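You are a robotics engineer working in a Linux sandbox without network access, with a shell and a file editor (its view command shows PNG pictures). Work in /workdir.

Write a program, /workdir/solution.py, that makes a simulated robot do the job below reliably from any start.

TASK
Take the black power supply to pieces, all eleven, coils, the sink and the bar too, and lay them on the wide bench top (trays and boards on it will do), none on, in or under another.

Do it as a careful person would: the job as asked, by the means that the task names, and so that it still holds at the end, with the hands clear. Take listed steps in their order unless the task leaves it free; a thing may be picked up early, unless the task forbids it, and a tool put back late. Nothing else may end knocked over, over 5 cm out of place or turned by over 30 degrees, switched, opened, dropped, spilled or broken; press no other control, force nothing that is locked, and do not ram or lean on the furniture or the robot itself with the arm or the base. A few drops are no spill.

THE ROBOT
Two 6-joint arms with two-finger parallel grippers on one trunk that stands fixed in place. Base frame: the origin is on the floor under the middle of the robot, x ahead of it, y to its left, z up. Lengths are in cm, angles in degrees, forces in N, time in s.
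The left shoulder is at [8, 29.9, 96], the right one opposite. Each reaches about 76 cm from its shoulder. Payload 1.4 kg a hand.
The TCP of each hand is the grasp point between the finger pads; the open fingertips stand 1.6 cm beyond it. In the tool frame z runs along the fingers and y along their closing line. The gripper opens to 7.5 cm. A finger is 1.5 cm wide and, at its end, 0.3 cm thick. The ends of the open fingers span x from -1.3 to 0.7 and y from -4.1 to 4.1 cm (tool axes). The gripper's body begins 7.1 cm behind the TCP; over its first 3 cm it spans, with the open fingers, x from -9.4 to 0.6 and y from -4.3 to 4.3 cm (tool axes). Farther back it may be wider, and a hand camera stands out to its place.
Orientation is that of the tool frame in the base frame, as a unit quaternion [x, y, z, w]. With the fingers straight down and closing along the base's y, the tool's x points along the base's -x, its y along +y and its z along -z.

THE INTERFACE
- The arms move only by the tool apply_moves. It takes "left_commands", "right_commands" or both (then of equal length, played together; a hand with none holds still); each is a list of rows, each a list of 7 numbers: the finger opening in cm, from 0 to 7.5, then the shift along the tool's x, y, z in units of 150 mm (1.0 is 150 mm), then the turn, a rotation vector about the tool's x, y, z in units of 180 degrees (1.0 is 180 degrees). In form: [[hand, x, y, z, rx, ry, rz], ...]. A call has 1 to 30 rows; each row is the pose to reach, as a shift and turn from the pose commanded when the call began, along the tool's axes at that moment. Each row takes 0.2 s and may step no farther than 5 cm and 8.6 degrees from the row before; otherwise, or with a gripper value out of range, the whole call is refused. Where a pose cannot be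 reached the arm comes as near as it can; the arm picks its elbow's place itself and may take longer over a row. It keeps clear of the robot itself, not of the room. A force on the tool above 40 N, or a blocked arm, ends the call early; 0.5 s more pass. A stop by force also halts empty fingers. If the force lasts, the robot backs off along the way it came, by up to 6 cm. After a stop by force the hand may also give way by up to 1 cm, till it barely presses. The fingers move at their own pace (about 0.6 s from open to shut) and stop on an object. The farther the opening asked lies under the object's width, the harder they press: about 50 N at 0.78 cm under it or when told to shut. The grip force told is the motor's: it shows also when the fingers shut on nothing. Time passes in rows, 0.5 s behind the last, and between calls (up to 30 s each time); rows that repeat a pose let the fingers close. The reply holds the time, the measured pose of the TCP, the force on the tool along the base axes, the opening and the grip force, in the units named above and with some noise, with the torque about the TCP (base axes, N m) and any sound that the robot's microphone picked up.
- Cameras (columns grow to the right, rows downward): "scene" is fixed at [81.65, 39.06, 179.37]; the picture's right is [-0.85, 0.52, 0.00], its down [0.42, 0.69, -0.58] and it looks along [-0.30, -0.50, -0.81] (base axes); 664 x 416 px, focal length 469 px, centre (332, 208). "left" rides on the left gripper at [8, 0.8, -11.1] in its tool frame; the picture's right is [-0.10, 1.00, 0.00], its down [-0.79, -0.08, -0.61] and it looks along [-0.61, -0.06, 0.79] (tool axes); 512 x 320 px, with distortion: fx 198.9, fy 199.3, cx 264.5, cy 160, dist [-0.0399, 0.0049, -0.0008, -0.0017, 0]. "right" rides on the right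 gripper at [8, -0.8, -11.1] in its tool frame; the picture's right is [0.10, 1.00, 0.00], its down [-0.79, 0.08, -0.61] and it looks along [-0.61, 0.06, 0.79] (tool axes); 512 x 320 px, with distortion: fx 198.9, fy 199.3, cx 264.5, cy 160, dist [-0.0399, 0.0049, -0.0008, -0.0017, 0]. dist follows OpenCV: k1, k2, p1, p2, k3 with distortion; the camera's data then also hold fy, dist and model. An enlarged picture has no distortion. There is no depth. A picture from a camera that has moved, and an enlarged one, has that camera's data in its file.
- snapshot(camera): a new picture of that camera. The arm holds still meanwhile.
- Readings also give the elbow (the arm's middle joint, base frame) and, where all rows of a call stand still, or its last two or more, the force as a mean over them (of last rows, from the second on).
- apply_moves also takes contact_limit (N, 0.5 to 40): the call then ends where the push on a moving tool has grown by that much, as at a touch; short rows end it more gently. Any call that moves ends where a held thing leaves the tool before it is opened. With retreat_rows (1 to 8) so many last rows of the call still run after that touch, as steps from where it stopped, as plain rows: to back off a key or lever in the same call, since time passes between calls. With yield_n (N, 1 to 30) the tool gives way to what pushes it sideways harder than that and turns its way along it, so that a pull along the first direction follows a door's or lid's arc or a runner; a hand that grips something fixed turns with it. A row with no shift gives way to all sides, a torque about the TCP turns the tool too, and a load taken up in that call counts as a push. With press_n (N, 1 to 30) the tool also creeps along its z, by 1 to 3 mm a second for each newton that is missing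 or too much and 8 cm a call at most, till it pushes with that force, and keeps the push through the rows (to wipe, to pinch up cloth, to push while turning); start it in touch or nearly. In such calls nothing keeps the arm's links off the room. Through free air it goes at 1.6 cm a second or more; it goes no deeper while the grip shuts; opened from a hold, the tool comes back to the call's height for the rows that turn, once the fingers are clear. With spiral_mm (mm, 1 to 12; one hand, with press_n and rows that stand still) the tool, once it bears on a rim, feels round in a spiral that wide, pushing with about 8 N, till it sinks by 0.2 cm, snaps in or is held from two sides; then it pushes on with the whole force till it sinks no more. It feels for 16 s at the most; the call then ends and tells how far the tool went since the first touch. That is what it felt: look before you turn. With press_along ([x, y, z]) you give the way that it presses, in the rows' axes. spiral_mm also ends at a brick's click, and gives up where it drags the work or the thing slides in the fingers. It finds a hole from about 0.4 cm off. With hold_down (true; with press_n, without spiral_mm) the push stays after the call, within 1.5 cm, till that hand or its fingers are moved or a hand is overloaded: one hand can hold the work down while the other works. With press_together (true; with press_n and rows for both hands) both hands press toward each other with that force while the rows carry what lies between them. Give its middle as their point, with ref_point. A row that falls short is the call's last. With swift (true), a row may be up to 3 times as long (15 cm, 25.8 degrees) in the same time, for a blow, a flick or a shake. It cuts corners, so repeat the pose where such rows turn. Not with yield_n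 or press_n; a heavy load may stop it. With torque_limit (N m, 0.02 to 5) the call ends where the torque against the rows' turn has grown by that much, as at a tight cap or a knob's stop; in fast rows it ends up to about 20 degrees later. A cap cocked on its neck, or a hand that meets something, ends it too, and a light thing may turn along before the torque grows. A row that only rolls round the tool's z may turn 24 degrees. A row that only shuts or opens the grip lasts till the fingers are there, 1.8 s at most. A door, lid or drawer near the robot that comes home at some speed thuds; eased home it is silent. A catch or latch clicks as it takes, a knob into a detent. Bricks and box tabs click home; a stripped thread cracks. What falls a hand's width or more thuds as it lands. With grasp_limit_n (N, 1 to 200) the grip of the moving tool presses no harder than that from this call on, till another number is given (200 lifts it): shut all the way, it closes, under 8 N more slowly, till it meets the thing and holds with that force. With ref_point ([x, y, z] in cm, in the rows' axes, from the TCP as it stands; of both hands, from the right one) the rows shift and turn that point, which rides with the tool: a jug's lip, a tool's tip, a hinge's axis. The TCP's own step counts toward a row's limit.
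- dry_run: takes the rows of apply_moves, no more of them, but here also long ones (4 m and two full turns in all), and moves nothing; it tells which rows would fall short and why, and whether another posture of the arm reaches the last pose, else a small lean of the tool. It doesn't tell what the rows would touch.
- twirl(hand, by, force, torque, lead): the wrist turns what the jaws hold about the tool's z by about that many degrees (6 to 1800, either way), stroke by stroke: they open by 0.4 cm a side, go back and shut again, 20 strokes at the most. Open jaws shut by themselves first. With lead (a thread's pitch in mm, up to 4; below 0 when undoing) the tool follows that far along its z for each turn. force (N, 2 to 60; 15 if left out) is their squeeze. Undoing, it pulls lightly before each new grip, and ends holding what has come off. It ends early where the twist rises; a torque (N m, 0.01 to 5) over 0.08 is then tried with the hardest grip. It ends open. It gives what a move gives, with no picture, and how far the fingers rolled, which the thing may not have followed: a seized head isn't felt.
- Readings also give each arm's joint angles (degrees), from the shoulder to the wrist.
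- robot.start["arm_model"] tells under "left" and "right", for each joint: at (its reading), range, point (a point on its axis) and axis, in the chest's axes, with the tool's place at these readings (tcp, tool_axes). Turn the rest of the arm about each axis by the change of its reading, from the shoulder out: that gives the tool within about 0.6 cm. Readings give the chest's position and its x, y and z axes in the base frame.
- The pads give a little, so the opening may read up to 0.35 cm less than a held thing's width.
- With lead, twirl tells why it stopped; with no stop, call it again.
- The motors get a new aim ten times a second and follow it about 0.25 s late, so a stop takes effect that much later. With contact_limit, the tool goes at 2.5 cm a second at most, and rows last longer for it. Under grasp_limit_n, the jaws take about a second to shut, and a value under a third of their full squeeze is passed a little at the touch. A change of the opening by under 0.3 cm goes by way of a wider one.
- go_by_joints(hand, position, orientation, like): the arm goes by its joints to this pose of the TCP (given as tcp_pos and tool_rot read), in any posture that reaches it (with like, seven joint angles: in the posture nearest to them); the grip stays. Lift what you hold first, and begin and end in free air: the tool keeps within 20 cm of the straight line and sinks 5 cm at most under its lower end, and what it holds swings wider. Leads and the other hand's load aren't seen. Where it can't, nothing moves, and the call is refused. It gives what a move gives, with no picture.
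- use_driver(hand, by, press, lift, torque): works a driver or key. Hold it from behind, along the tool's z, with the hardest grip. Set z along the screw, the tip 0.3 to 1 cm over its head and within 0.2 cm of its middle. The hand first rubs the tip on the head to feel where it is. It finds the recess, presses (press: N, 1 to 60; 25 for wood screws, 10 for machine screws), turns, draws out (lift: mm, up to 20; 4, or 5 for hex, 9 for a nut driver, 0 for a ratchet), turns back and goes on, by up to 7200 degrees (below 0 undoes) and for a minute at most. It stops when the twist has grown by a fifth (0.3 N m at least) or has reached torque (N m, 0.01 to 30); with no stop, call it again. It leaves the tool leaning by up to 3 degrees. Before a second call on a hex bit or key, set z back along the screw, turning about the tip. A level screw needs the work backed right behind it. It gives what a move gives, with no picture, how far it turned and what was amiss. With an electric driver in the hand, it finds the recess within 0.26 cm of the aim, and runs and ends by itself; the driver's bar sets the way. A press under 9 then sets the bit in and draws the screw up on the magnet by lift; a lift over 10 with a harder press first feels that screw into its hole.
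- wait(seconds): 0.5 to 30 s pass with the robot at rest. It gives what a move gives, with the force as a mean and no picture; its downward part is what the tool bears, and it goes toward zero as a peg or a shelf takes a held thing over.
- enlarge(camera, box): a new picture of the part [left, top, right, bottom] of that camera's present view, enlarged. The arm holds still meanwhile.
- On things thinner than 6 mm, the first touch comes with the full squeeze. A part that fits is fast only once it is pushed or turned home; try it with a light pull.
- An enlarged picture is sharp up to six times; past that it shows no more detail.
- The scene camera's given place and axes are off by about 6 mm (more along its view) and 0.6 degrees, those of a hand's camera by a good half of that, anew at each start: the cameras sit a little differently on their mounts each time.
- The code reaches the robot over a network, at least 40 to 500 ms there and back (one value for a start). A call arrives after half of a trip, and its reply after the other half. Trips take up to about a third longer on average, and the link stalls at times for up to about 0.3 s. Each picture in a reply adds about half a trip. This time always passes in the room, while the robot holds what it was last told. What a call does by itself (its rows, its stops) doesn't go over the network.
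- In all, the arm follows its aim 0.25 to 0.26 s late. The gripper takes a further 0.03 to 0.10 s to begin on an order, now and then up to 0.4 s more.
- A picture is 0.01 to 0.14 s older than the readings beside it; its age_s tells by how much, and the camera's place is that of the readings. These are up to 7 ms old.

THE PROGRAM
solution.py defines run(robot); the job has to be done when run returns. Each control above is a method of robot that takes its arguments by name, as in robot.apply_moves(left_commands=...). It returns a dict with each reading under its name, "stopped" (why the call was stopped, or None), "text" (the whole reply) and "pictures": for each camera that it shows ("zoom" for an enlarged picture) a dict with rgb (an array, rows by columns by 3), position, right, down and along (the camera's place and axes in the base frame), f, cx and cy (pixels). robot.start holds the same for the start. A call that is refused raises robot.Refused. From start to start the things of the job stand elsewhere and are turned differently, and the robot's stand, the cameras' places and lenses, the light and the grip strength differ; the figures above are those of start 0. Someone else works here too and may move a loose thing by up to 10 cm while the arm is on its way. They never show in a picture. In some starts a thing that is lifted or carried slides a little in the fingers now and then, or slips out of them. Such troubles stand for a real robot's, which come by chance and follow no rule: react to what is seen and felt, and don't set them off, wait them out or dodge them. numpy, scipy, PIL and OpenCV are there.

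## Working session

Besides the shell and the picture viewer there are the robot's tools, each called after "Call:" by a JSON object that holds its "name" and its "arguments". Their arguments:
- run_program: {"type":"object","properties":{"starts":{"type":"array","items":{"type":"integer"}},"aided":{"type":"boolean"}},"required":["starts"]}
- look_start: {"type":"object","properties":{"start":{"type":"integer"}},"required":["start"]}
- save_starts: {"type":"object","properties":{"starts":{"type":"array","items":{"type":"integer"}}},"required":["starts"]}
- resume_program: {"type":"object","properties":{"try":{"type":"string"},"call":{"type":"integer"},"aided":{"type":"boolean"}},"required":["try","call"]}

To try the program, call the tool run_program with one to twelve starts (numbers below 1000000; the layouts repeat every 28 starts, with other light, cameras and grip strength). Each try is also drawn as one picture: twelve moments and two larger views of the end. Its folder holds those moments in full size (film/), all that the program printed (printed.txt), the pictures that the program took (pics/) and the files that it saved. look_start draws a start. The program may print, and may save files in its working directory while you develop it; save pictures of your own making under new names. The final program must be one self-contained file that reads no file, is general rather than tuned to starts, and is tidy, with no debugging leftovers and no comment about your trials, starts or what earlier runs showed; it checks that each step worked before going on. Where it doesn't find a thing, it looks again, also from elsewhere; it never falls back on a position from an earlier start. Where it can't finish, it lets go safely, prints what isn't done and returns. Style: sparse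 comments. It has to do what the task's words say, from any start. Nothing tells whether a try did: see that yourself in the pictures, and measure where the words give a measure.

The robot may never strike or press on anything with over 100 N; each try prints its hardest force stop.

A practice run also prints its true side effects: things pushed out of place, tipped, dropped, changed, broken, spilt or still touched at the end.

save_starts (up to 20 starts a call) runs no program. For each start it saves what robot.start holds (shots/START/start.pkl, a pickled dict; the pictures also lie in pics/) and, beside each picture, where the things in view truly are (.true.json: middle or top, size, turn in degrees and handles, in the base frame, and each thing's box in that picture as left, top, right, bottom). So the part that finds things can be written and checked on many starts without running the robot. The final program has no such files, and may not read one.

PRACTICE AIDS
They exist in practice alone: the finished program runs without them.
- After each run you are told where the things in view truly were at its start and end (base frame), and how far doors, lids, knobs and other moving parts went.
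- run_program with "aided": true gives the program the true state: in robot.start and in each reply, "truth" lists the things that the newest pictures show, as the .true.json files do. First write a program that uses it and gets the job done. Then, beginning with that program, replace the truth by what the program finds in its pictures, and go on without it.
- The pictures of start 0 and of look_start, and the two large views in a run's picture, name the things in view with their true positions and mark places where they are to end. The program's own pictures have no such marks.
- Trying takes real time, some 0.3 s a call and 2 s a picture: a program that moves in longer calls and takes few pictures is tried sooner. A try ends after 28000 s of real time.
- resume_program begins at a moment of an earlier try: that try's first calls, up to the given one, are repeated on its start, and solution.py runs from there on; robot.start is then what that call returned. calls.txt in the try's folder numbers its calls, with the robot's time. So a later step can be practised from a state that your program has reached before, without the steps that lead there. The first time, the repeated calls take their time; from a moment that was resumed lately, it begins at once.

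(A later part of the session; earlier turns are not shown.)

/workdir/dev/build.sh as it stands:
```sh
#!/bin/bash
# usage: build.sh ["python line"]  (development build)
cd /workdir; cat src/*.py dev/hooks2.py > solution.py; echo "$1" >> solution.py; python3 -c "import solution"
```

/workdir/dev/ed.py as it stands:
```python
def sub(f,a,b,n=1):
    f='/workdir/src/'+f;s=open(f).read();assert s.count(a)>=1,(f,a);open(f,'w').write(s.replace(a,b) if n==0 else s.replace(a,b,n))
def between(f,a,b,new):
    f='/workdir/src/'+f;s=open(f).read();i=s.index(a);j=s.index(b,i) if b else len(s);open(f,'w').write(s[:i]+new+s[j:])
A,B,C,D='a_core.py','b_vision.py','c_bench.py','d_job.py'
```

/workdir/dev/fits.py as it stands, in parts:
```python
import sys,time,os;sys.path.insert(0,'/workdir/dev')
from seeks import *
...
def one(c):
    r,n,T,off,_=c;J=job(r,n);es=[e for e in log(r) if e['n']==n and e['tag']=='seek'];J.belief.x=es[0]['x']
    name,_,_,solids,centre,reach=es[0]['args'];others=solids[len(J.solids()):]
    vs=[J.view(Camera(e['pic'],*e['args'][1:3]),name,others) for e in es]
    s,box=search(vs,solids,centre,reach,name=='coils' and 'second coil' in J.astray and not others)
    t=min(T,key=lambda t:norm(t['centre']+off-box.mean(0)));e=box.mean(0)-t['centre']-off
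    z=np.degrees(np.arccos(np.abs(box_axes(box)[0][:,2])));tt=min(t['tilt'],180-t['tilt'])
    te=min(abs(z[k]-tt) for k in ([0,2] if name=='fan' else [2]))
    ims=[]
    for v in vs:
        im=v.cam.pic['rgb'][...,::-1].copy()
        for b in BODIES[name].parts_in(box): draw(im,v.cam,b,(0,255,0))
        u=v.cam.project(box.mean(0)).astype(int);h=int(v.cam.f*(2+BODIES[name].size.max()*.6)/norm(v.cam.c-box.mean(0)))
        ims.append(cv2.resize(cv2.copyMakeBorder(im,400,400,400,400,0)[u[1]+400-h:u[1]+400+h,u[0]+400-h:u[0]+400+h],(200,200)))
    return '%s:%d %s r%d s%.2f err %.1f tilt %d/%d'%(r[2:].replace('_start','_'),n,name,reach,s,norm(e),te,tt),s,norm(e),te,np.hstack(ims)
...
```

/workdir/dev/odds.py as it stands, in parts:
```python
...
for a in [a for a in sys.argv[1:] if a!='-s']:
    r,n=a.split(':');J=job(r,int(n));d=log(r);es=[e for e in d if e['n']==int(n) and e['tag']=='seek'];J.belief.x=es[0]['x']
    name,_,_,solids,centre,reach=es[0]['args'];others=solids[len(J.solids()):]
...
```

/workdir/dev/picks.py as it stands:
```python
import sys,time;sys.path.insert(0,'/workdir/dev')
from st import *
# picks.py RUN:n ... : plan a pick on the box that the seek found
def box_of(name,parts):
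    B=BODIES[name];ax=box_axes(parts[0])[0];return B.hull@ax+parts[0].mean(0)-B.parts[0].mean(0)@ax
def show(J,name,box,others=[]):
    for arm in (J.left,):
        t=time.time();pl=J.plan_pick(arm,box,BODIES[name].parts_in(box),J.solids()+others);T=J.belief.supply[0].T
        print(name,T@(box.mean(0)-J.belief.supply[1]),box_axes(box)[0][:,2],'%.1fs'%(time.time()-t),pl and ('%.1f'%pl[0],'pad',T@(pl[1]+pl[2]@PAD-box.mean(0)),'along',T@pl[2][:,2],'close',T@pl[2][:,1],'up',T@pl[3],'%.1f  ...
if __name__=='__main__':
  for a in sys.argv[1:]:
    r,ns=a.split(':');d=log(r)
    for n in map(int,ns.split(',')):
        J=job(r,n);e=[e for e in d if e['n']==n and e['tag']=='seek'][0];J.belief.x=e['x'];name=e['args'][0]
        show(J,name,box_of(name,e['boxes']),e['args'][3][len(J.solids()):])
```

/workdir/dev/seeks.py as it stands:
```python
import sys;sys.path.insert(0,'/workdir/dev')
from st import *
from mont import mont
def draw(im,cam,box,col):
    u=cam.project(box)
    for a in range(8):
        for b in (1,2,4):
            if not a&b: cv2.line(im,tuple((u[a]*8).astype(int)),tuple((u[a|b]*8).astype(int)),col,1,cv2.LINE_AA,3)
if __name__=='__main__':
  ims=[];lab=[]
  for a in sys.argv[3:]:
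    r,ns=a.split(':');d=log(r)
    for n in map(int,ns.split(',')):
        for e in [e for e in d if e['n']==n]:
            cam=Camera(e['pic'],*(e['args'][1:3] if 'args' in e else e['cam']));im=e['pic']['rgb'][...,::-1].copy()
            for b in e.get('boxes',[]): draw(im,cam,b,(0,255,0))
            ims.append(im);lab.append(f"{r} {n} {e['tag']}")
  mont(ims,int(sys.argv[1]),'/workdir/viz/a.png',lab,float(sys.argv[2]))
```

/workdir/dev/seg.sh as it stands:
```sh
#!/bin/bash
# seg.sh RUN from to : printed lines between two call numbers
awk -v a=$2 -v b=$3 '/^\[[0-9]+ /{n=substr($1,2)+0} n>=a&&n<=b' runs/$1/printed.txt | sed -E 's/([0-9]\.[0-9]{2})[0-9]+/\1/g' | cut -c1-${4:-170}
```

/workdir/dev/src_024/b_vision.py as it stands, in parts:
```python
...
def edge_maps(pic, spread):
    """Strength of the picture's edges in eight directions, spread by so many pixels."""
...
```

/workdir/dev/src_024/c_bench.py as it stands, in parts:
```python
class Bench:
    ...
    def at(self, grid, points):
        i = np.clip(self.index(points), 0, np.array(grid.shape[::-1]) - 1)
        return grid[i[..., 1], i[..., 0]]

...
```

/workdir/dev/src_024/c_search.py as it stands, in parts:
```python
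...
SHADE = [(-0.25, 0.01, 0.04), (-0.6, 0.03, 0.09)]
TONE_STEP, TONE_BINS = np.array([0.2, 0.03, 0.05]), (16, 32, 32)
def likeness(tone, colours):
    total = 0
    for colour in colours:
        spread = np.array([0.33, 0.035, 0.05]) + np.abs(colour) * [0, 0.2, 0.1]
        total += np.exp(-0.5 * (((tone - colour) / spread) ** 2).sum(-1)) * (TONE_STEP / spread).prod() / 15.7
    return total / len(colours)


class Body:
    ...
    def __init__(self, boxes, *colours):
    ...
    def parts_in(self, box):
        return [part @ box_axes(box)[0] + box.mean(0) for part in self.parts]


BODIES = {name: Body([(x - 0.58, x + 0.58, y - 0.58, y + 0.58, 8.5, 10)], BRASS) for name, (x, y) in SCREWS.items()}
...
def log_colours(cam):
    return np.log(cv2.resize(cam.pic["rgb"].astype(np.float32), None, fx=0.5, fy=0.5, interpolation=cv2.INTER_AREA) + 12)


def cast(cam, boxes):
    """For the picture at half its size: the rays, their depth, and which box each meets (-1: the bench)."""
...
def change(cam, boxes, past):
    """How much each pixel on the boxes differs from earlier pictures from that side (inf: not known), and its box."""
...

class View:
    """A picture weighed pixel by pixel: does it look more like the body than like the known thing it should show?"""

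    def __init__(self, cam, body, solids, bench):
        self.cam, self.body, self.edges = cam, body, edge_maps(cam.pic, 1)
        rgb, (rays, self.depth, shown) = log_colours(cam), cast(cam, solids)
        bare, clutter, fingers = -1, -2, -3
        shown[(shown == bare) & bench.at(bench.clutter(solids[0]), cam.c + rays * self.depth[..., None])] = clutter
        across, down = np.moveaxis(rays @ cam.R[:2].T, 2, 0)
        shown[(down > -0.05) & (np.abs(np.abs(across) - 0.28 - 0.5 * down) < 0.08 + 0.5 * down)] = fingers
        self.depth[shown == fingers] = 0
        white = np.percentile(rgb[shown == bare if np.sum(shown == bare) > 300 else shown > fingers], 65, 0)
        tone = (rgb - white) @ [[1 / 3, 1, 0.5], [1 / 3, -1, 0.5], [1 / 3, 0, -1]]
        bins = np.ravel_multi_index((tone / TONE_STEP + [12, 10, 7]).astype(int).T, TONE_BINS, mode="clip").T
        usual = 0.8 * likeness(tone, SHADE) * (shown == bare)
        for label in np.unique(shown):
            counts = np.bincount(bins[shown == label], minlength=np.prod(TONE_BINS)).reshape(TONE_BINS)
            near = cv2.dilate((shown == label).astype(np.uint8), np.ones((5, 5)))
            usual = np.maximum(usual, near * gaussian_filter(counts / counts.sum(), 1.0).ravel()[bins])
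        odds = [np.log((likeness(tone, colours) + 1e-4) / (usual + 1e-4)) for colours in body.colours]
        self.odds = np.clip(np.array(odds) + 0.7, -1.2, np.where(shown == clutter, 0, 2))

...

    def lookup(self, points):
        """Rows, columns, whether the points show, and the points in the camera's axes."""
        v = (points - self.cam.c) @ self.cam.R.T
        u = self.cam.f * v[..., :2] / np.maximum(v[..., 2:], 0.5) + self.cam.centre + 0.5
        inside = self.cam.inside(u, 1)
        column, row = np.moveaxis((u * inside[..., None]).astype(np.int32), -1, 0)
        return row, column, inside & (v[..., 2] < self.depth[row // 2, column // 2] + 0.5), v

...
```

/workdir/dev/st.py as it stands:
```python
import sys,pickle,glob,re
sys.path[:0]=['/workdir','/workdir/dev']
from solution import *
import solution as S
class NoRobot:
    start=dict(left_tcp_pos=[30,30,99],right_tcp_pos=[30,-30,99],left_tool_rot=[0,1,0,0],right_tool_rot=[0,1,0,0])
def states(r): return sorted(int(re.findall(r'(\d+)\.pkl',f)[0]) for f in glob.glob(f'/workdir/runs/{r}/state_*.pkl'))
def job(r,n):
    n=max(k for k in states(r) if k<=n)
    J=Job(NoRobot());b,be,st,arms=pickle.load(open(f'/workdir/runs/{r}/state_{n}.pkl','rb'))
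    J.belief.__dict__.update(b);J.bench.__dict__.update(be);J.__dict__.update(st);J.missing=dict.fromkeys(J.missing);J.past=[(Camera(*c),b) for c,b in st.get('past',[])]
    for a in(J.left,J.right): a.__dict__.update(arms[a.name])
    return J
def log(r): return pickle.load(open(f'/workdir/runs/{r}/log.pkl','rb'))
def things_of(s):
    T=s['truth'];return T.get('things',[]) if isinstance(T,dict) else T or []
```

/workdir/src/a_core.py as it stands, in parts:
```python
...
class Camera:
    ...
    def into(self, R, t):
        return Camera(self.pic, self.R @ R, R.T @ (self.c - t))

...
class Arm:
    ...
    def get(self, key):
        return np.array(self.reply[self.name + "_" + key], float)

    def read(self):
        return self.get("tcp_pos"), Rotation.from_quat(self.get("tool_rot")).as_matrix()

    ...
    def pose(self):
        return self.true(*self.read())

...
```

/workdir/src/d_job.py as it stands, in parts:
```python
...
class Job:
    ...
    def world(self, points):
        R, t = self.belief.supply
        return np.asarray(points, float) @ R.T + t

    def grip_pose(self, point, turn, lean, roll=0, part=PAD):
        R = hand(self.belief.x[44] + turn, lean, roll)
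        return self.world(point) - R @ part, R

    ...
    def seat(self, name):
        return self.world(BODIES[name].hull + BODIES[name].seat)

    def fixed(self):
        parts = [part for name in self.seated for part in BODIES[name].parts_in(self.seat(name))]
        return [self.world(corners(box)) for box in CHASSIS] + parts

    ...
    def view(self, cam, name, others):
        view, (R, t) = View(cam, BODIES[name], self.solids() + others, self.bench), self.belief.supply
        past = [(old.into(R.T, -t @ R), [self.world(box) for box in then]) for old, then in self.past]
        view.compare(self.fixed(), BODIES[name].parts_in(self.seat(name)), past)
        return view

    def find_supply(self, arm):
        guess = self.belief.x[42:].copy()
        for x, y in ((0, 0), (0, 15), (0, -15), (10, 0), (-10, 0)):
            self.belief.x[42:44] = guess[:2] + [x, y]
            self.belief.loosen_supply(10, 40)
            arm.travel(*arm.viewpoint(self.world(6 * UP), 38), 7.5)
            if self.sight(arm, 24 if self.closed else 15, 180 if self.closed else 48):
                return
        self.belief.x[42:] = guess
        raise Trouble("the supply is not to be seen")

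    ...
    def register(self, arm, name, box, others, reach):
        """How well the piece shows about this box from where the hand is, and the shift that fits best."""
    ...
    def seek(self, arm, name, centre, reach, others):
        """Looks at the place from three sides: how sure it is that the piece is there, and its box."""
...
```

View /workdir/viz/a.png

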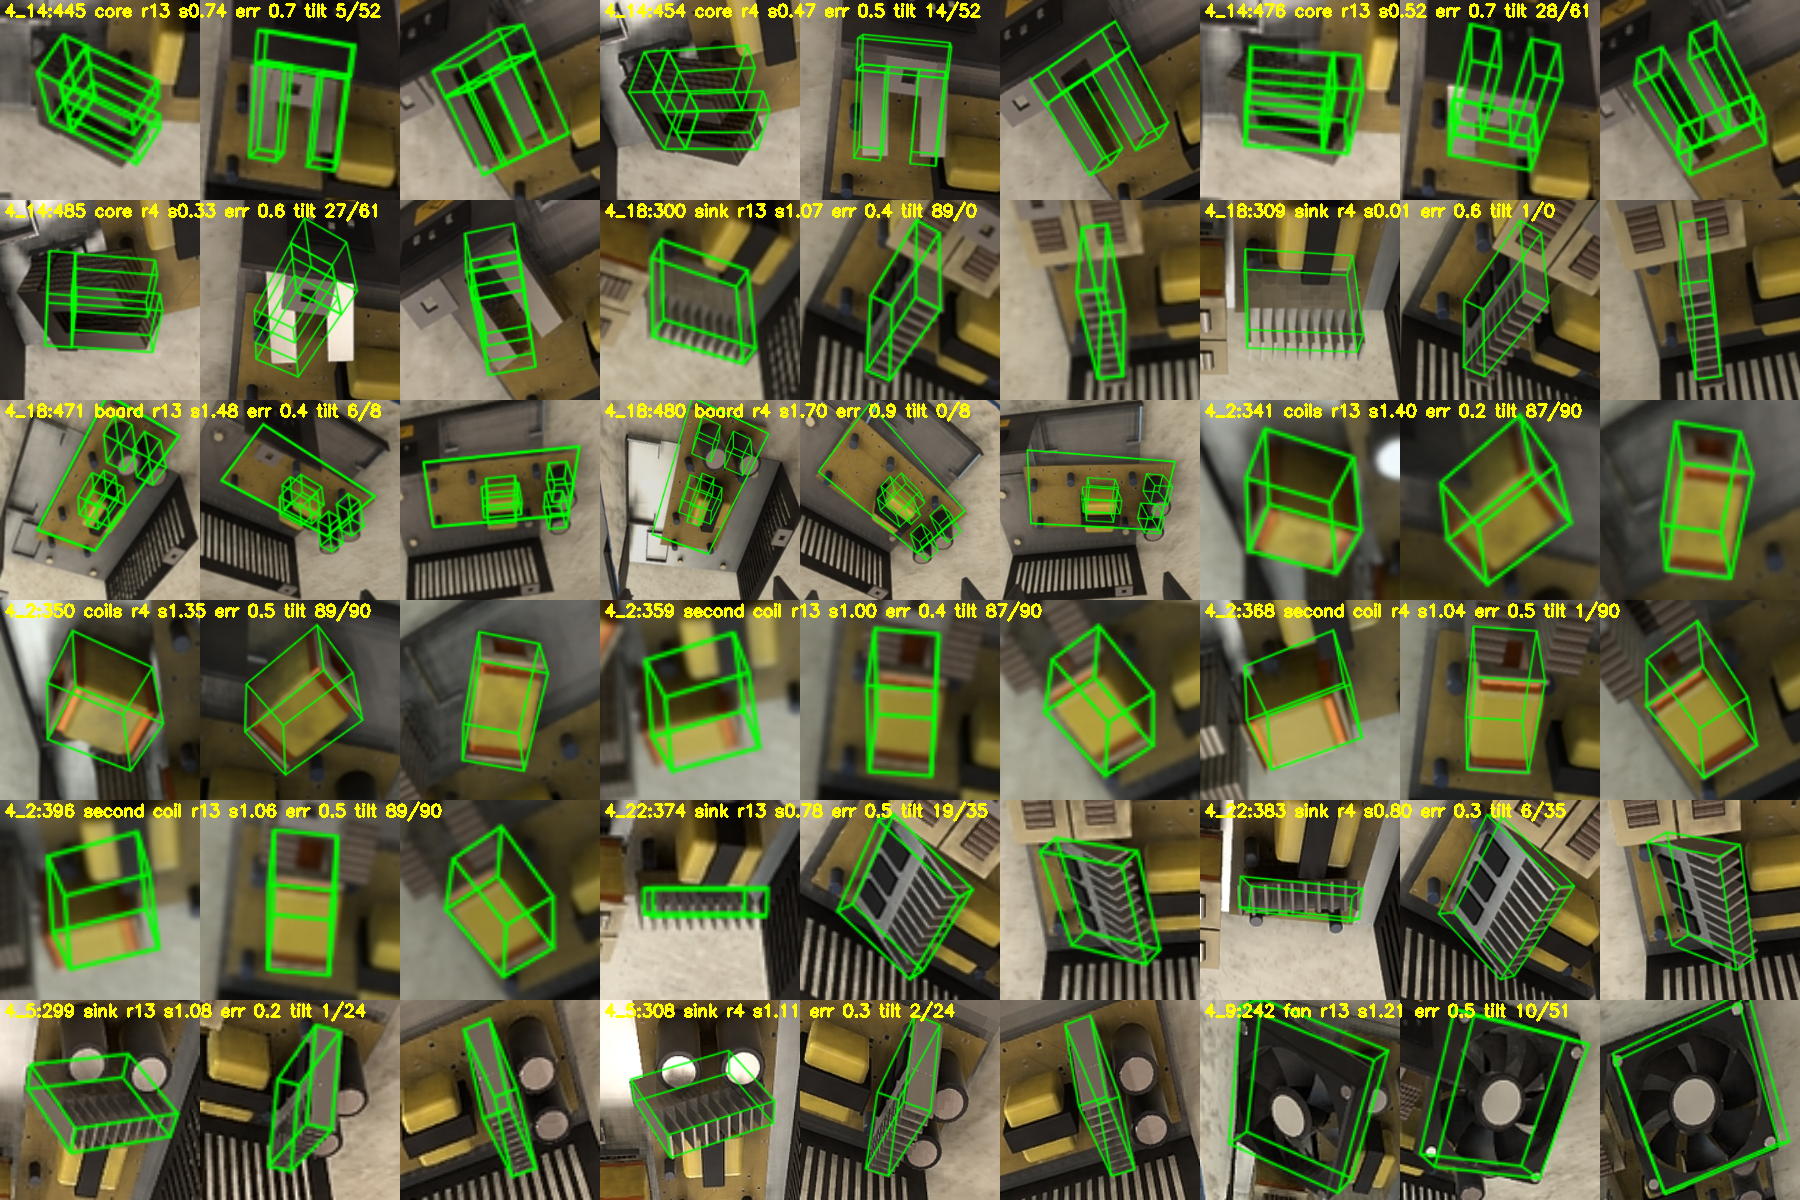

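```bash
cd /workdir && cat > /tmp/e4.py <<'E'
import sys;sys.path.insert(0,'/workdir/dev')
from ed import *
between('c_search.py','    def __init__(self, cam, body, solids, bench):','    def lookup','''    def __init__(self, cam, body, fixed, loose, seat, past, bench):
        self.cam, self.body = cam, body
        rgb, (rays, self.depth, shown) = log_colours(cam), cast(cam, fixed + loose)
        bare, clutter, fingers = -1, -2, -3
        shown[(shown == bare) & bench.at(bench.clutter(fixed[0]), cam.c + rays * self.depth[..., None])] = clutter
        across, down = np.moveaxis(rays @ cam.R[:2].T, 2, 0)
        shown[(down > -0.05) & (np.abs(np.abs(across) - 0.28 - 0.5 * down) < 0.08 + 0.5 * down)] = fingers
        self.depth[shown == fingers] = 0

        # What looks as it did earlier is not the body, unless it is the body in its seat.
        differs, box = change(cam, fixed + seat, past)
        self.differs = differs  # DEV
        in_seat, same = box >= len(fixed), np.clip(2 * (1.1 - differs), 0, 1)
        other = np.interp(differs, (1.1, 2.1, 4, 8), (0, 0.5, 0.5, OTHER)) * np.isfinite(differs)
        self.edges = edge_maps(cam.pic, 1)
        self.edges *= cv2.resize(cv2.erode(same * ~in_seat, np.ones((3, 3))), None, fx=2, fy=2) < 0.5

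        white = np.percentile(rgb[shown == bare if np.sum(shown == bare) > 300 else shown > fingers], 65, 0)
        tone = (rgb - white) @ [[1 / 3, 1, 0.5], [1 / 3, -1, 0.5], [1 / 3, 0, -1]]
        bins = np.ravel_multi_index((tone / TONE_STEP + [12, 10, 7]).astype(int).T, TONE_BINS, mode="clip").T
        usual, trust = 0.8 * likeness(tone, SHADE) * (shown == bare), np.where(in_seat | (other > 0.4), TRUST, 1)
        for label in np.unique(shown):
            counts = np.bincount(bins[shown == label], trust[shown == label], np.prod(TONE_BINS)).reshape(TONE_BINS)
            near = cv2.dilate((shown == label).astype(np.uint8), np.ones((5, 5)))
            usual = np.maximum(usual, near * gaussian_filter(counts / counts.sum(), 1.0).ravel()[bins])
        odds = [np.log((likeness(tone, colours) + 1e-4) / (usual + 1e-4)) for colours in body.colours]
        odds = np.clip(np.array(odds) + 0.7, -1.2, np.where(shown == clutter, 0, 2))
        self.odds = odds + np.where(in_seat, same * (1.5 - odds), same * (-1.2 - odds) + other * (2 - odds))

''')
sub('c_search.py','class View:','import os;OTHER=float(os.environ.get("OTHER",.8));TRUST=float(os.environ.get("TRUST",.02))  # DEV\nclass View:')
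between(D,'        view, (R, t) = View(','    def find_supply','''        R, t = self.belief.supply
        past = [(old.into(R.T, -t @ R), [self.world(box) for box in then]) for old, then in self.past]
        loose, body = list(self.bench.laid.values()) + others, BODIES[name]
        return View(cam, body, self.fixed(), loose, body.parts_in(self.seat(name)), past, self.bench)

''')
s=open('/workdir/dev/fits.py').read()
s=s.replace("for k in ([0,2] if name=='fan' else [2]))","for k in {'fan':[0,2],'sink':[1,2],'coils':[1,2],'second coil':[1,2]}.get(name,[2]))")
open('/workdir/dev/fits.py','w').write(s)
E
python3 /tmp/e4.py; dev/build.sh ""; export OMP_NUM_THREADS=1 OPENBLAS_NUM_THREADS=1; python3 dev/fits.py 024;  OTHER=0.5 python3 dev/fits.py 024
```

```text
4_14:445 core r13 s1.04 err 0.4 tilt 1/52 | 4_14:454 core r4 s0.98 err 0.3 tilt 0/52 | 4_14:476 core r13 s0.81 err 0.7 tilt 3/61 | 4_14:485 core r4 s0.83 err 0.3 tilt 3/61 | 4_18:300 sink r13 s1.12 err 0.4 tilt 0/0 | 4_18:309 sink r4 s-0.02 err 3.1 tilt 40/0 | 4_18:471 board r13 s2.16 err 0.8 tilt 6/8 | 4_18:480 board r4 s2.39 err 0.5 tilt 0/8 | 4_2:341 coils r13 s1.36 err 1.4 tilt 0/90 | 4_2:350 coils r4 s1.62 err 0.6 tilt 1/90 | 4_2:359 second coil r13 s1.32 err 0.3 tilt 1/90 | 4_2:368 second coil r4 s1.42 err 0.4 tilt 0/90 | 4_2:396 second coil r13 s1.35 err 0.4 tilt 4/90 | 4_22:374 sink r13 s1.14 err 0.5 tilt 12/35 | 4_22:383 sink r4 s1.38 err 0.4 tilt 5/35 | 4_5:299 sink r13 s1.26 err 0.1 tilt 0/24 | 4_5:308 sink r4 s1.18 err 0.5 tilt 2/24 | 4_9:242 fan r13 s1.74 err 0.5 tilt 1/51 | 4_9:251 fan r4 s1.90 err 0.1 tilt 4/51
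n 19 score 1.32 err 0.56 tilt 4.3 bad 4
4_14:445 core r13 s0.98 err 0.7 tilt 11/52 | 4_14:454 core r4 s0.96 err 0.3 tilt 12/52 | 4_14:476 core r13 s0.85 err 0.5 tilt 9/61 | 4_14:485 core r4 s0.78 err 0.1 tilt 8/61 | 4_18:300 sink r13 s1.11 err 0.5 tilt 1/0 | 4_18:309 sink r4 s0.05 err 0.5 tilt 0/0 | 4_18:471 board r13 s2.19 err 0.8 tilt 6/8 | 4_18:480 board r4 s2.42 err 0.7 tilt 0/8 | 4_2:341 coils r13 s1.26 err 0.8 tilt 1/90 | 4_2:350 coils r4 s1.29 err 1.5 tilt 0/90 | 4_2:359 second coil r13 s1.32 err 0.4 tilt 1/90 | 4_2:368 second coil r4 s1.37 err 0.5 tilt 0/90 | 4_2:396 second coil r13 s1.31 err 0.2 tilt 6/90 | 4_22:374 sink r13 s1.13 err 0.3 tilt 20/35 | 4_22:383 sink r4 s1.33 err 0.7 tilt 21/35 | 4_5:299 sink r13 s1.21 err 0.3 tilt 3/24 | 4_5:308 sink r4 s1.17 err 0.6 tilt 2/24 | 4_9:242 fan r13 s1.74 err 0.3 tilt 7/51 | 4_9:251 fan r4 s1.83 err 0.5 tilt 1/51
n 19 score 1.28 err 0.54 tilt 6.2 bad 6
```

```bash
cd /workdir && python3 dev/odds.py -s 024_start18:300 024_start18:309 024_start2:341| cut -c1-200; dev/seg.sh 024_start18 280 312 150; python3 -c "
import sys;sys.path.insert(0,'dev')
from st import *
print(states('024_start18'))"
```

```text
024_start18:300 sink 1.12 [55.5  9.3 79.6] [ 0.01 -0.    1.  ]
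   truth [(array([55.21,  9.53, 79.5 ]), (-97.0, 0))]
024_start18:309 sink -0.02 [57.91  9.65 78.14] [-0.65  0.07 -0.76]
   truth [(array([55.16,  9.54, 79.5 ]), (-97.0, 0))]
024_start2:341 coils 1.36 [38.59  3.46 79.41] [0.02 1.   0.01]
   truth [(array([38.65,  3.25, 78.  ]), (-131.0, 90)), (array([41.75, -2.85, 78.8 ]), (-92.0, 90)), (array([ 60.95, -33.55,  77.8 ]), (-70.0, 90)), (array([ 59.65, -26.65,  77.8 ]), (-125.0, 90)), (a
[282 471] >> heard: pop
[282 471] pull 0.83 1.95 [ 2.8 -1.9 -1.2] 1.1
[283 474] DROP sink [54.71  9.75 89.89]
[285 476] TROUBLE it slipped ['step:1766', 'take_out:1572', 'lift:1394', 'check_hold:1236'] w 0.02 0.02
sink: it slipped
[290 490] ===== recover [ 53.83  13.75 -96.68] ['sink']
[293 494] sight l score 0.62 share 0.67 surprise 1.9 [-0.16  0.13  0.07]
[296 497] sight l score 0.52 share 0.70 surprise 14.6 [ 0.58 -0.11  0.07]
[299 500] sight l score 0.61 share 0.63 surprise 4.1 [-0.06 -0.08  0.14]
[300 500] seek sink left [53.83 13.75 79.  ] 13 1.07 [55.14  9.34 79.13] [0. 1. 0.]
[302 519] sight l score 0.50 share 0.61 surprise 5.0 [-0.08  0.21 -0.04]
[305 523] sight l score 0.55 share 0.65 surprise 0.5 [0.02 0.07 0.02]
[308 526] sight l score 0.47 share 0.61 surprise 2.2 [ 0.06 -0.07  0.04]
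[309 526] seek sink left [55.14  9.34 79.13] 4 0.80 [55.27  9.36 79.57] [0.   0.02 1.  ]
[309 526] ===== sink [ 53.96  13.84 -96.63] 
[311 543] sight l score 0.60 share 0.61 surprise 1.6 [ 0.01 -0.06  0.01]
[0, 20, 104, 157, 171, 205, 244, 267, 285, 290, 309, 348, 369, 389, 413, 457, 461]
```

View /workdir/viz/a.png

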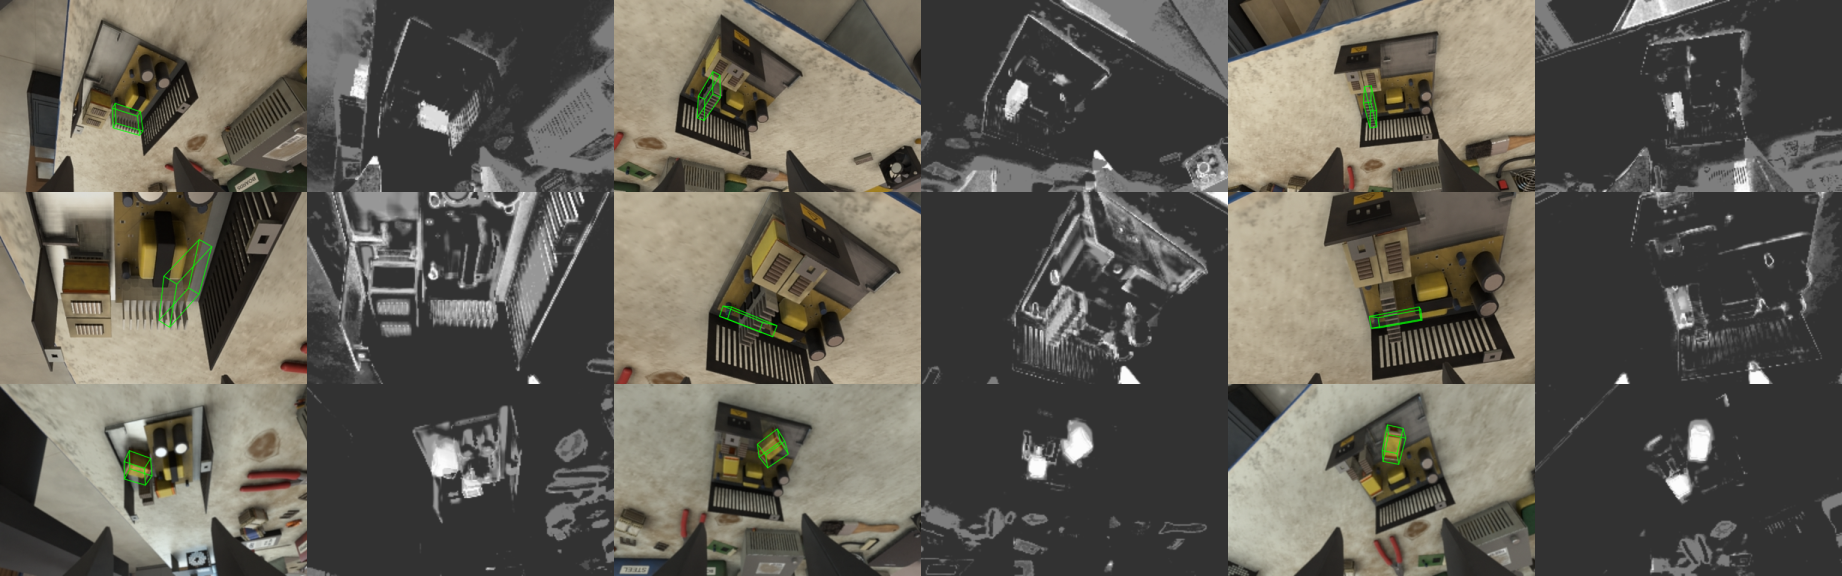

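```bash
cd /workdir && sed -i 's/J=job(r,n);es=/J=job(r,n-1);es=/' dev/fits.py && sed -i 's/J=job(r,int(n));/J=job(r,int(n)-1);/' dev/odds.py && sed -i 's/J=job(r,n);e=/J=job(r,n-1);e=/' dev/picks.py && python3 - <<'E'
import sys;sys.path.insert(0,'/workdir/dev')
from ed import *
sub('c_search.py','import os;OTHER=float(os.environ.get("OTHER",.8));TRUST=float(os.environ.get("TRUST",.02))  # DEV\n','')
sub('c_search.py','0.5, OTHER))','0.5, 0.8))');sub('c_search.py','TRUST, 1)','0.02, 1)')
E
dev/build.sh "$(python3 dev/drops.py "{s:dict(zip(('fan','bar','sink','coils','core','board'),v)) for s,v in {9:(3,1,5,3,2,4),22:(7,3,1,7,6,8),14:(1,6,8,1,9,2),1:(10,8,3,10,4,11)}.items()}")"; tail -1 solution.py | cut -c1-150
```

```text
DROPS={(52.4, 22.4): {'fan': 3, 'bar': 1, 'sink': 5, 'coils': 3, 'core': 2, 'board': 4}, (52.6, 10.7): {'fan': 7, 'bar': 3, 'sink': 1, 'coils': 7, 'co
```

Call:
{"name": "run_program", "arguments": {"starts": [9,22,14,1], "aided": true}}

```text
start 9: the program ran to its end; ended at 2769 s after 1358 calls; force stops 0; side effects: none; picture: runs/025_start9/film.png
truly, at the start (base frame, cm): wide bench top top [60.0, -2.0, 76.0], turned -90.0 degrees; black supply chassis middle [52.4, 22.4, 80.1], turned -116.0 degrees; dusty supply fan middle [48.8, 27.5, 80.2], turned -116.0 degrees; black supply hood middle [52.4, 22.4, 81.4], turned -116.0 degrees; brass hood screw middle [60.2, 24.1, 84.9], turned -116.0 degrees; brass hood screw middle [44.7, 20.7, 84.9], turned -116.0 degrees
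truly, at the end (base frame, cm): wide bench top top [60.0, -2.0, 76.0], turned -90.0 degrees; black supply chassis middle [49.2, 5.1, 80.1], turned -90.0 degrees; supply circuit board middle [51.2, 5.1, 78.7], turned -90.0 degrees; comb heat sink middle [44.9, 52.7, 78.4], turned -43.0 degrees; dusty supply fan middle [57.4, 49.6, 77.2], turned -49.0 degrees; leaved steel core middle [45.6, 0.8, 78.8], turned -90.0 degrees; taped choke coil middle [56.9, 59.0, 77.2], turned -168.0 degrees; taped choke coil middle [48.0, 47.1, 77.8], turned -39.0 degrees; leaved steel bar middle [50.5, 57.3, 76.6], turned -33.0 degrees; black supply hood middle [51.7, -47.4, 81.1], turned 180.0 degrees; brass hood screw middle [44.6, 56.8, 77.1], turned -39.0 degrees; brass hood screw middle [50.2, 52.8, 77.1], turned 170.0 degrees
truly, parts that move: scrap scale tare button slides from 0 (shut) to 2 (open) mm: -0 at the start, -0 to -0 on the way, -0 at the end; supply rocker switch turns from -11 (shut) to 11 (open) degrees: -11 at the start, -11 to -11 on the way, -11 at the end; supply fan wheel turns from 0 (shut) to 360 (open) degrees: 0 at the start, 0 to 0 on the way, 0 at the end
 2742] sight r score 0.43 share 0.61 surprise 9.2 [ 0.02  0.38 -0.08]
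[1345 2747] sight r score 0.43 share 0.48 surprise 1.4 [-0.03 -0.1  -0.09]
[1351 2756] held [-1.16  1.46  3.26] [-1.24  1.99  4.57] [-0.5  0.1  0.4]
[1351 2756] TROUBLE the supply is not held down ['step:1835', 'take_out:1584', 'hold_down:1348'] w 7.51 0.0
core: the supply is not held down
Not done: core, board
[1358 2769] end

start 22: the program ran to its end; ended at 2843 s after 1321 calls; force stops 0; side effects: none; picture: runs/025_start22/film.png
truly, at the start (base frame, cm): wide bench top top [65.0, -12.0, 76.0], turned -90.0 degrees; black supply chassis middle [52.6, 10.7, 80.1], turned -100.0 degrees; dusty supply fan middle [47.7, 14.6, 80.2], turned -100.0 degrees; black supply hood middle [52.6, 10.7, 81.4], turned -100.0 degrees; brass hood screw middle [59.6, 14.5, 84.9], turned -100.0 degrees
truly, at the end (base frame, cm): wide bench top top [65.0, -12.0, 76.0], turned -90.0 degrees; black supply chassis middle [53.0, 13.4, 80.1], turned -100.0 degrees; supply circuit board middle [54.9, 26.7, 77.9], turned 175.0 degrees; comb heat sink middle [57.3, 44.9, 78.4], turned -47.0 degrees; dusty supply fan middle [51.2, 17.8, 77.9], turned -95.0 degrees; leaved steel core middle [51.3, 39.5, 77.1], turned 35.0 degrees; taped choke coil middle [59.8, 40.3, 77.8], turned 176.0 degrees; leaved steel bar middle [64.4, 42.2, 76.6], turned -47.0 degrees; black supply hood middle [58.1, -36.3, 81.1], turned 111.0 degrees; brass hood screw middle [62.5, 48.8, 77.1], turned 21.0 degrees
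truly, parts that move: scrap scale tare button slides from 0 (shut) to 2 (open) mm: -0 at the start, -0 to -0 on the way, -0 at the end; supply fan wheel turns from 0 (shut) to 360 (open) degrees: 0 at the start, 0 to 0 on the way, 0 at the end; supply rocker switch turns from -11 (shut) to 11 (open) degrees: -11 at the start, -11 to -11 on the way, -11 at the end
] 13 1.98 [50.47 18.3  77.57] [-0.05 -1.    0.02]
[1312 2820] sight l score 0.61 share 0.59 surprise 41.8 [-0.02  0.5   0.32]
[1315 2824] sight l score 0.53 share 0.74 surprise 2.6 [ 0.11 -0.18 -0.03]
[1318 2827] sight l score 0.61 share 0.81 surprise 3.3 [ 0.09 -0.1   0.05]
[1319 2827] seek fan left [50.47 18.3  77.57] 4 1.96 [49.79 18.49 78.12] [-0.02  1.   -0.06]
Not done: fan
[1321 2843] end

start 14: the program ran to its end; ended at 4903 s after 2056 calls; force stops 0; side effects: none; picture: runs/025_start14/film.png
truly, at the start (base frame, cm): wide bench top top [55.0, -7.0, 76.0], turned -90.0 degrees; black supply chassis middle [46.4, -1.6, 80.1], turned -89.0 degrees; dusty supply fan middle [40.8, 1.3, 80.2], turned -89.0 degrees; black supply hood middle [46.4, -1.6, 81.4], turned -89.0 degrees; brass hood screw middle [52.5, 3.5, 84.9], turned -89.0 degrees; brass hood screw middle [40.2, -6.7, 84.9], turned -89.0 degrees; choke core middle [65.6, -29.7, 77.8], turned -125.0 degrees; copper coil middle [65.2, -31.0, 77.8], turned -125.0 degrees
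truly, at the end (base frame, cm): wide bench top top [55.0, -7.0, 76.0], turned -90.0 degrees; black supply chassis middle [44.3, 0.8, 80.1], turned -97.0 degrees; supply circuit board middle [46.4, 17.1, 77.9], turned -34.0 degrees; comb heat sink middle [50.6, 15.9, 77.5], turned -23.0 degrees; dusty supply fan middle [51.8, 51.2, 80.0], turned -27.0 degrees; leaved steel core middle [53.1, 37.4, 77.1], turned 55.0 degrees; taped choke coil middle [44.4, 43.4, 77.8], turned -14.0 degrees; taped choke coil middle [46.7, 42.8, 77.8], turned -14.0 degrees; leaved steel bar middle [55.6, 42.5, 77.1], turned 151.0 degrees; black supply hood middle [47.2, -55.5, 81.1], turned -88.0 degrees; brass hood screw middle [50.6, 46.3, 77.1], turned 46.0 degrees; brass hood screw middle [45.1, 58.1, 77.1], turned -14.0 degrees; copper coil middle [65.2, -31.0, 77.8], turned -125.0 degrees; choke core middle [65.6, -29.7, 77.8], turned -125.0 degrees; choke core middle [66.5, -39.2, 77.8], turned -70.0 degrees; copper coil middle [66.5, -37.9, 77.8], turned -70.0 degrees
truly, parts that move: scrap scale tare button slides from 0 (shut) to 2 (open) mm: -0 at the start, -0 to -0 on the way, -0 at the end; supply fan wheel turns from 0 (shut) to 360 (open) degrees: 0 at the start, 0 to 0 on the way, 0 at the end; supply rocker switch turns from -11 (shut) to 11 (open) degrees: -11 at the start, -11 to -11 on the way, -11 at the end
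e [ 0.08  1.   -0.05] up [0.   0.05 1.  ] 4.9 6.3
[2037 4862] sight l score 0.65 share 0.72 surprise 0.8 [ 0.04 -0.06  0.  ]
[2046 4878] free [0. 0. 0.] 1.1498820831152017 [ 0.1  0.1 -1.8] 5.05
[2047 4881] lay core [54.  36.  78.3] turn [ 6.91 -8.14 59.84]
[2049 4890] down [0.05 0.15 0.43] [-0.5 -0.8  1.5] 5.04
[2053 4895] register core 1.72 [0. 0. 0.]
Not done: sink, second coil
[2056 4903] end

start 1: the program ran to its end; ended at 1482 s after 732 calls; force stops 0; side effects: none; picture: runs/025_start1/film.png
truly, at the start (base frame, cm): wide bench top top [45.0, -7.0, 76.0], turned -90.0 degrees; black supply chassis middle [43.9, 5.4, 80.1], turned -91.0 degrees; dusty supply fan middle [38.5, 8.5, 80.2], turned -91.0 degrees; black supply hood middle [43.9, 5.4, 81.4], turned -91.0 degrees; brass hood screw middle [50.2, 10.2, 84.9], turned -91.0 degrees; brass hood screw middle [37.6, 0.6, 84.9], turned -91.0 degrees; thumb screw middle [59.2, 10.0, 84.9], turned -90.0 degrees; pliers middle [60.4, -17.8, 76.8], turned -15.0 degrees; choke core middle [55.6, -29.7, 77.8], turned -125.0 degrees; dust brush middle [55.0, 28.0, 76.8], turned -86.0 degrees; copper coil middle [56.6, -28.9, 77.8], turned -125.0 degrees; copper coil middle [55.2, -31.0, 77.8], turned -125.0 degrees; supply hood middle [65.0, 5.0, 80.4], turned -90.0 degrees; sponge middle [64.0, 17.0, 77.6]; copper coil middle [56.5, -37.9, 77.8], turned -70.0 degrees; choke core middle [56.5, -39.2, 77.8], turned -70.0 degrees
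truly, at the end (base frame, cm): wide bench top top [45.0, -7.0, 76.0], turned -90.0 degrees; black supply chassis middle [40.2, 2.5, 80.1], turned -98.0 degrees; supply circuit board middle [36.2, 21.0, 77.9], turned -33.0 degrees; comb heat sink middle [47.7, 42.5, 78.4], turned -59.0 degrees; dusty supply fan middle [45.4, 48.3, 80.0], turned 12.0 degrees; leaved steel core middle [46.8, 31.9, 77.1], turned -176.0 degrees; taped choke coil middle [33.6, 41.9, 77.2], turned 87.0 degrees; taped choke coil middle [40.7, 37.2, 77.2], turned -61.0 degrees; black supply hood middle [40.7, -56.4, 81.1], turned -179.0 degrees; brass hood screw middle [42.1, 52.0, 77.1], turned 5.0 degrees; brass hood screw middle [37.0, 52.2, 77.1], turned -169.0 degrees; copper coil middle [55.2, -31.0, 77.8], turned -125.0 degrees; choke core middle [56.5, -39.2, 77.8], turned -70.0 degrees; choke core middle [55.6, -29.7, 77.8], turned -125.0 degrees; copper coil middle [56.5, -37.9, 77.8], turned -70.0 degrees; copper coil middle [57.3, -40.2, 77.8], turned -70.0 degrees
truly, parts that move: scrap scale tare button slides from 0 (shut) to 2 (open) mm: -0 at the start, -0 to -0 on the way, -0 at the end; supply rocker switch turns from -11 (shut) to 11 (open) degrees: -11 at the start, -11 to -11 on the way, -11 at the end; supply fan wheel turns from 0 (shut) to 360 (open) degrees: 0 at the start, 0 to 0 on the way, 0 at the end
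  ] close [ 1.    0.08 -0.03] up [ 0.03 -0.01  1.  ] 3.2 4.6
[713 1448] sight l score 0.41 share 0.65 surprise 9.1 [-0.23  0.11 -0.01]
[722 1462] free [0. 0. 0.] 1.1355992930609915 [ 0.1  0.4 -1.6] 3.17
[723 1464] lay board [38.   20.   78.61] turn [-0.11 -1.81 50.  ]
[725 1470] down [ 0.    0.02 -0.23] [ 0.9 -0.7  1.4] 3.17
[729 1476] register board 2.20 [-0.6   0.75  0.  ]
Done.
[732 1482] end
```

```bash
cd /workdir; cat > dev/rec2.sh <<'E'
#!/bin/bash
# rec2.sh RUN_startS [from] [to] [width]: terse story of drops and recoveries
cd /workdir; dev/seg.sh $1 ${2:-0} ${3:-99999} 400 | grep -E "TROUBLE|DROP|\] seek.* 4 -?[0-9.]+ \[|\] pick|>>|Error|short by|\] lay|register.* (-|0\.[0-4])[0-9.]* \[" | grep -vE "heard: (pop|thud)(, pop)?$" | sed -E "s/\['step:[0-9]+', //; s/; the commanded pose.*//; s/'//g; s/, approached as far as the arm can: row [0-9]+//; s/ \(1 is at the shoulder\)//; s/TROUBLE/!/; s/the force on the tool changed by as much as was asked/contact/; s/^\[([0-9]+) [0-9]+\]/\1/; s/ +/ /g; s/(seek [a-z ]+) \[[^]]*\] 4/\1/; s/([0-9]\.[0-9])[0-9]+([] ])/\1\2/g; s/ left//; s/(lay [a-z ]+).*/\1/; s/(DROP [a-z ]+).*/\1/; s/(short by \[[^]]*\]).*/\1/; s/ up \[[^]]*\]//; s/ [a-z_]+:[0-9]+.*w / w /; s/\[ /[/g; s/ \]/]/g;s/-0\.0?( |\])/0\1/g" | cut -c1-${4:-110} | tr '\n' '|'; echo
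E
chmod +x dev/rec2.sh; dev/rec2.sh 025_start9 0 800; echo; dev/rec2.sh 025_start1
```

```text
99 lay far screw |153 lay near screw |186 lay hood |224 DROP fan |226 ! it slipped w 0.0 0.0|251 seek fan 1.8 [45.6 7.2 79.4] [0.7 0.7 0.0]|252 pick fan -6.6 pad [1.7 -0.1 1.6] along [0 0.1 -0.9] close [-0.9 0.2 0.1] 2.3 6.4|264 lay fan |303 DROP bar |305 ! it slipped w 0.0 0.02|330 seek bar 0.7 [44.4 -0.1 81.6] [0.0 0 -1.]|361 lay bar |384 DROP sink |386 ! it slipped w 0.0 0.03|411 seek sink 0.6 [50.4 -1.4 79.4] [0 -1. 0]|443 lay sink |466 DROP coils |468 ! it slipped w 4.6 0.0|470 >> stopped in row 3 (left hand): contact|496 seek coils 1.2 [50.0 -0.8 77.9] [1. 0 0.0]|514 seek second coil 1.0 [48.1 0.3 80.1] [1. 0.0 0]|515 pick second coil 0.1 pad [-0.3 0.0 0.4] along [0.4 -0.1 -0.8] close [0.1 0.9 0] 3.6 5.0|521 short by [0.6 1.5 1.8]|522 ! something is in the hands way w 5.0 0.0|545 seek coils 1.2 [50.7 -0.5 77.3] [0.9 -0.1 0.0]|563 seek second coil 1.2 [47.7 -1.0 80.4] [1. 0.0 0.0]|564 pick second coil -5.5 pad [0 0 1.1] along [0 -0.4 -0.8] close [0.9 -0.1 0.0] 3.6 5.0|576 lay second coil |602 seek coils 1.5 [48.4 -1.0 78.3] [1. 0 0.0]|603 ! it cannot be got at w 7.4 1.37|624 seek coils 1.6 [48.1 -1.0 78.7] [0.8 -0.4 -0.1]|625 ! it cannot be got at w 7.4 1.37|646 seek coils 1.6 [48.1 -0.9 78.5] [1. 0 0.]|647 ! it cannot be got at w 7.4 1.37|668 seek coils 1.6 [48.4 -0.9 78.6] [0.8 0.1 -0.5]|669 ! it cannot be got at w 7.4 1.37|690 seek coils 1.6 [48.2 -1.0 78.6] [0.8 0.1 -0.4]|708 ! the supply is not held down w 7.4 0.0|730 ! the supply is not held down w 7.4 0.0|752 ! the supply is not held down w 7.4 0.0|774 ! the supply is not held down w 7.4 0.0|796 ! the supply is not held down w 7.4 0.0|

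83 lay far screw |135 lay near screw |167 lay hood |206 lay fan |207 DROP fan |209 ! it slipped w 0.0 0.0|233 seek fan 1.6 [43.7 13.7 79.8] [0. 0.0 1.]|234 pick fan -1.2 pad [-1.8 1.5 2.4] along [0.3 -0.3 -0.8] close [0.6 0.7 0] 2.3 3.7|246 lay fan |285 lay bar |286 DROP bar |288 ! it slipped w 0.0 0.0|313 seek bar 2.0 [36.3 3.7 76.5] [0.0 0.0 1.]|314 ! it cannot be got at w 7.4 0.0|336 seek bar 2.1 [36.4 4.1 76.6] [0.0 0.1 0.9]|337 pick bar -3.1 pad [0.8 -0.1 0.7] along [0.1 0 -0.9] close [0.1 0.9 0] 3.9 5.3|349 lay bar |387 DROP sink |389 ! it slipped w 0.0 0.0|414 seek sink 0.7 [42.9 -3.6 79.6] [0 0 1.]|444 >> heard: snap|446 lay sink |468 lay coils |469 DROP coils |471 ! it slipped w 0.0 0.0|495 seek coils 2.0 [39.4 7.6 77.6] [-1. 0 0.]|513 seek second coil 2.1 [38.3 2.9 77.5] [1. 0 0]|514 pick coils -0.6 pad [0 0.9 0.4] along [0.0 -0.4 -0.8] close [1. 0.0 0] 3.7 5.1|525 lay coils |551 seek second coil 2.1 [38.4 3.1 77.1] [1. 0.0 0.]|552 pick second coil -1.3 pad [-0.1 -0.3 1.1] along [0.0 0 -1.] close [-0.9 0.4 0] 3.6 5.0|563 lay second coil |603 DROP core |605 ! it slipped w 0.0 0.0|629 seek core 1.5 [37.8 1.1 77.7] [-0.1 -0.9 0]|630 pick core -2.3 pad [-0.9 -0.9 0.9] along [0 0.0 -0.9] close [-0.6 0.7 0.1] 3.9 5.3|642 lay core |684 lay board |685 DROP board |687 ! it slipped w 0.0 0.01|710 seek board 2.3 [40.4 5.3 78.3] [0 0 1.]|711 pick board 1.3 pad [0 0. 0] along [0 0.0 -1.] close [1. 0.0 0] 3.2 4.6|723 lay board |
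```

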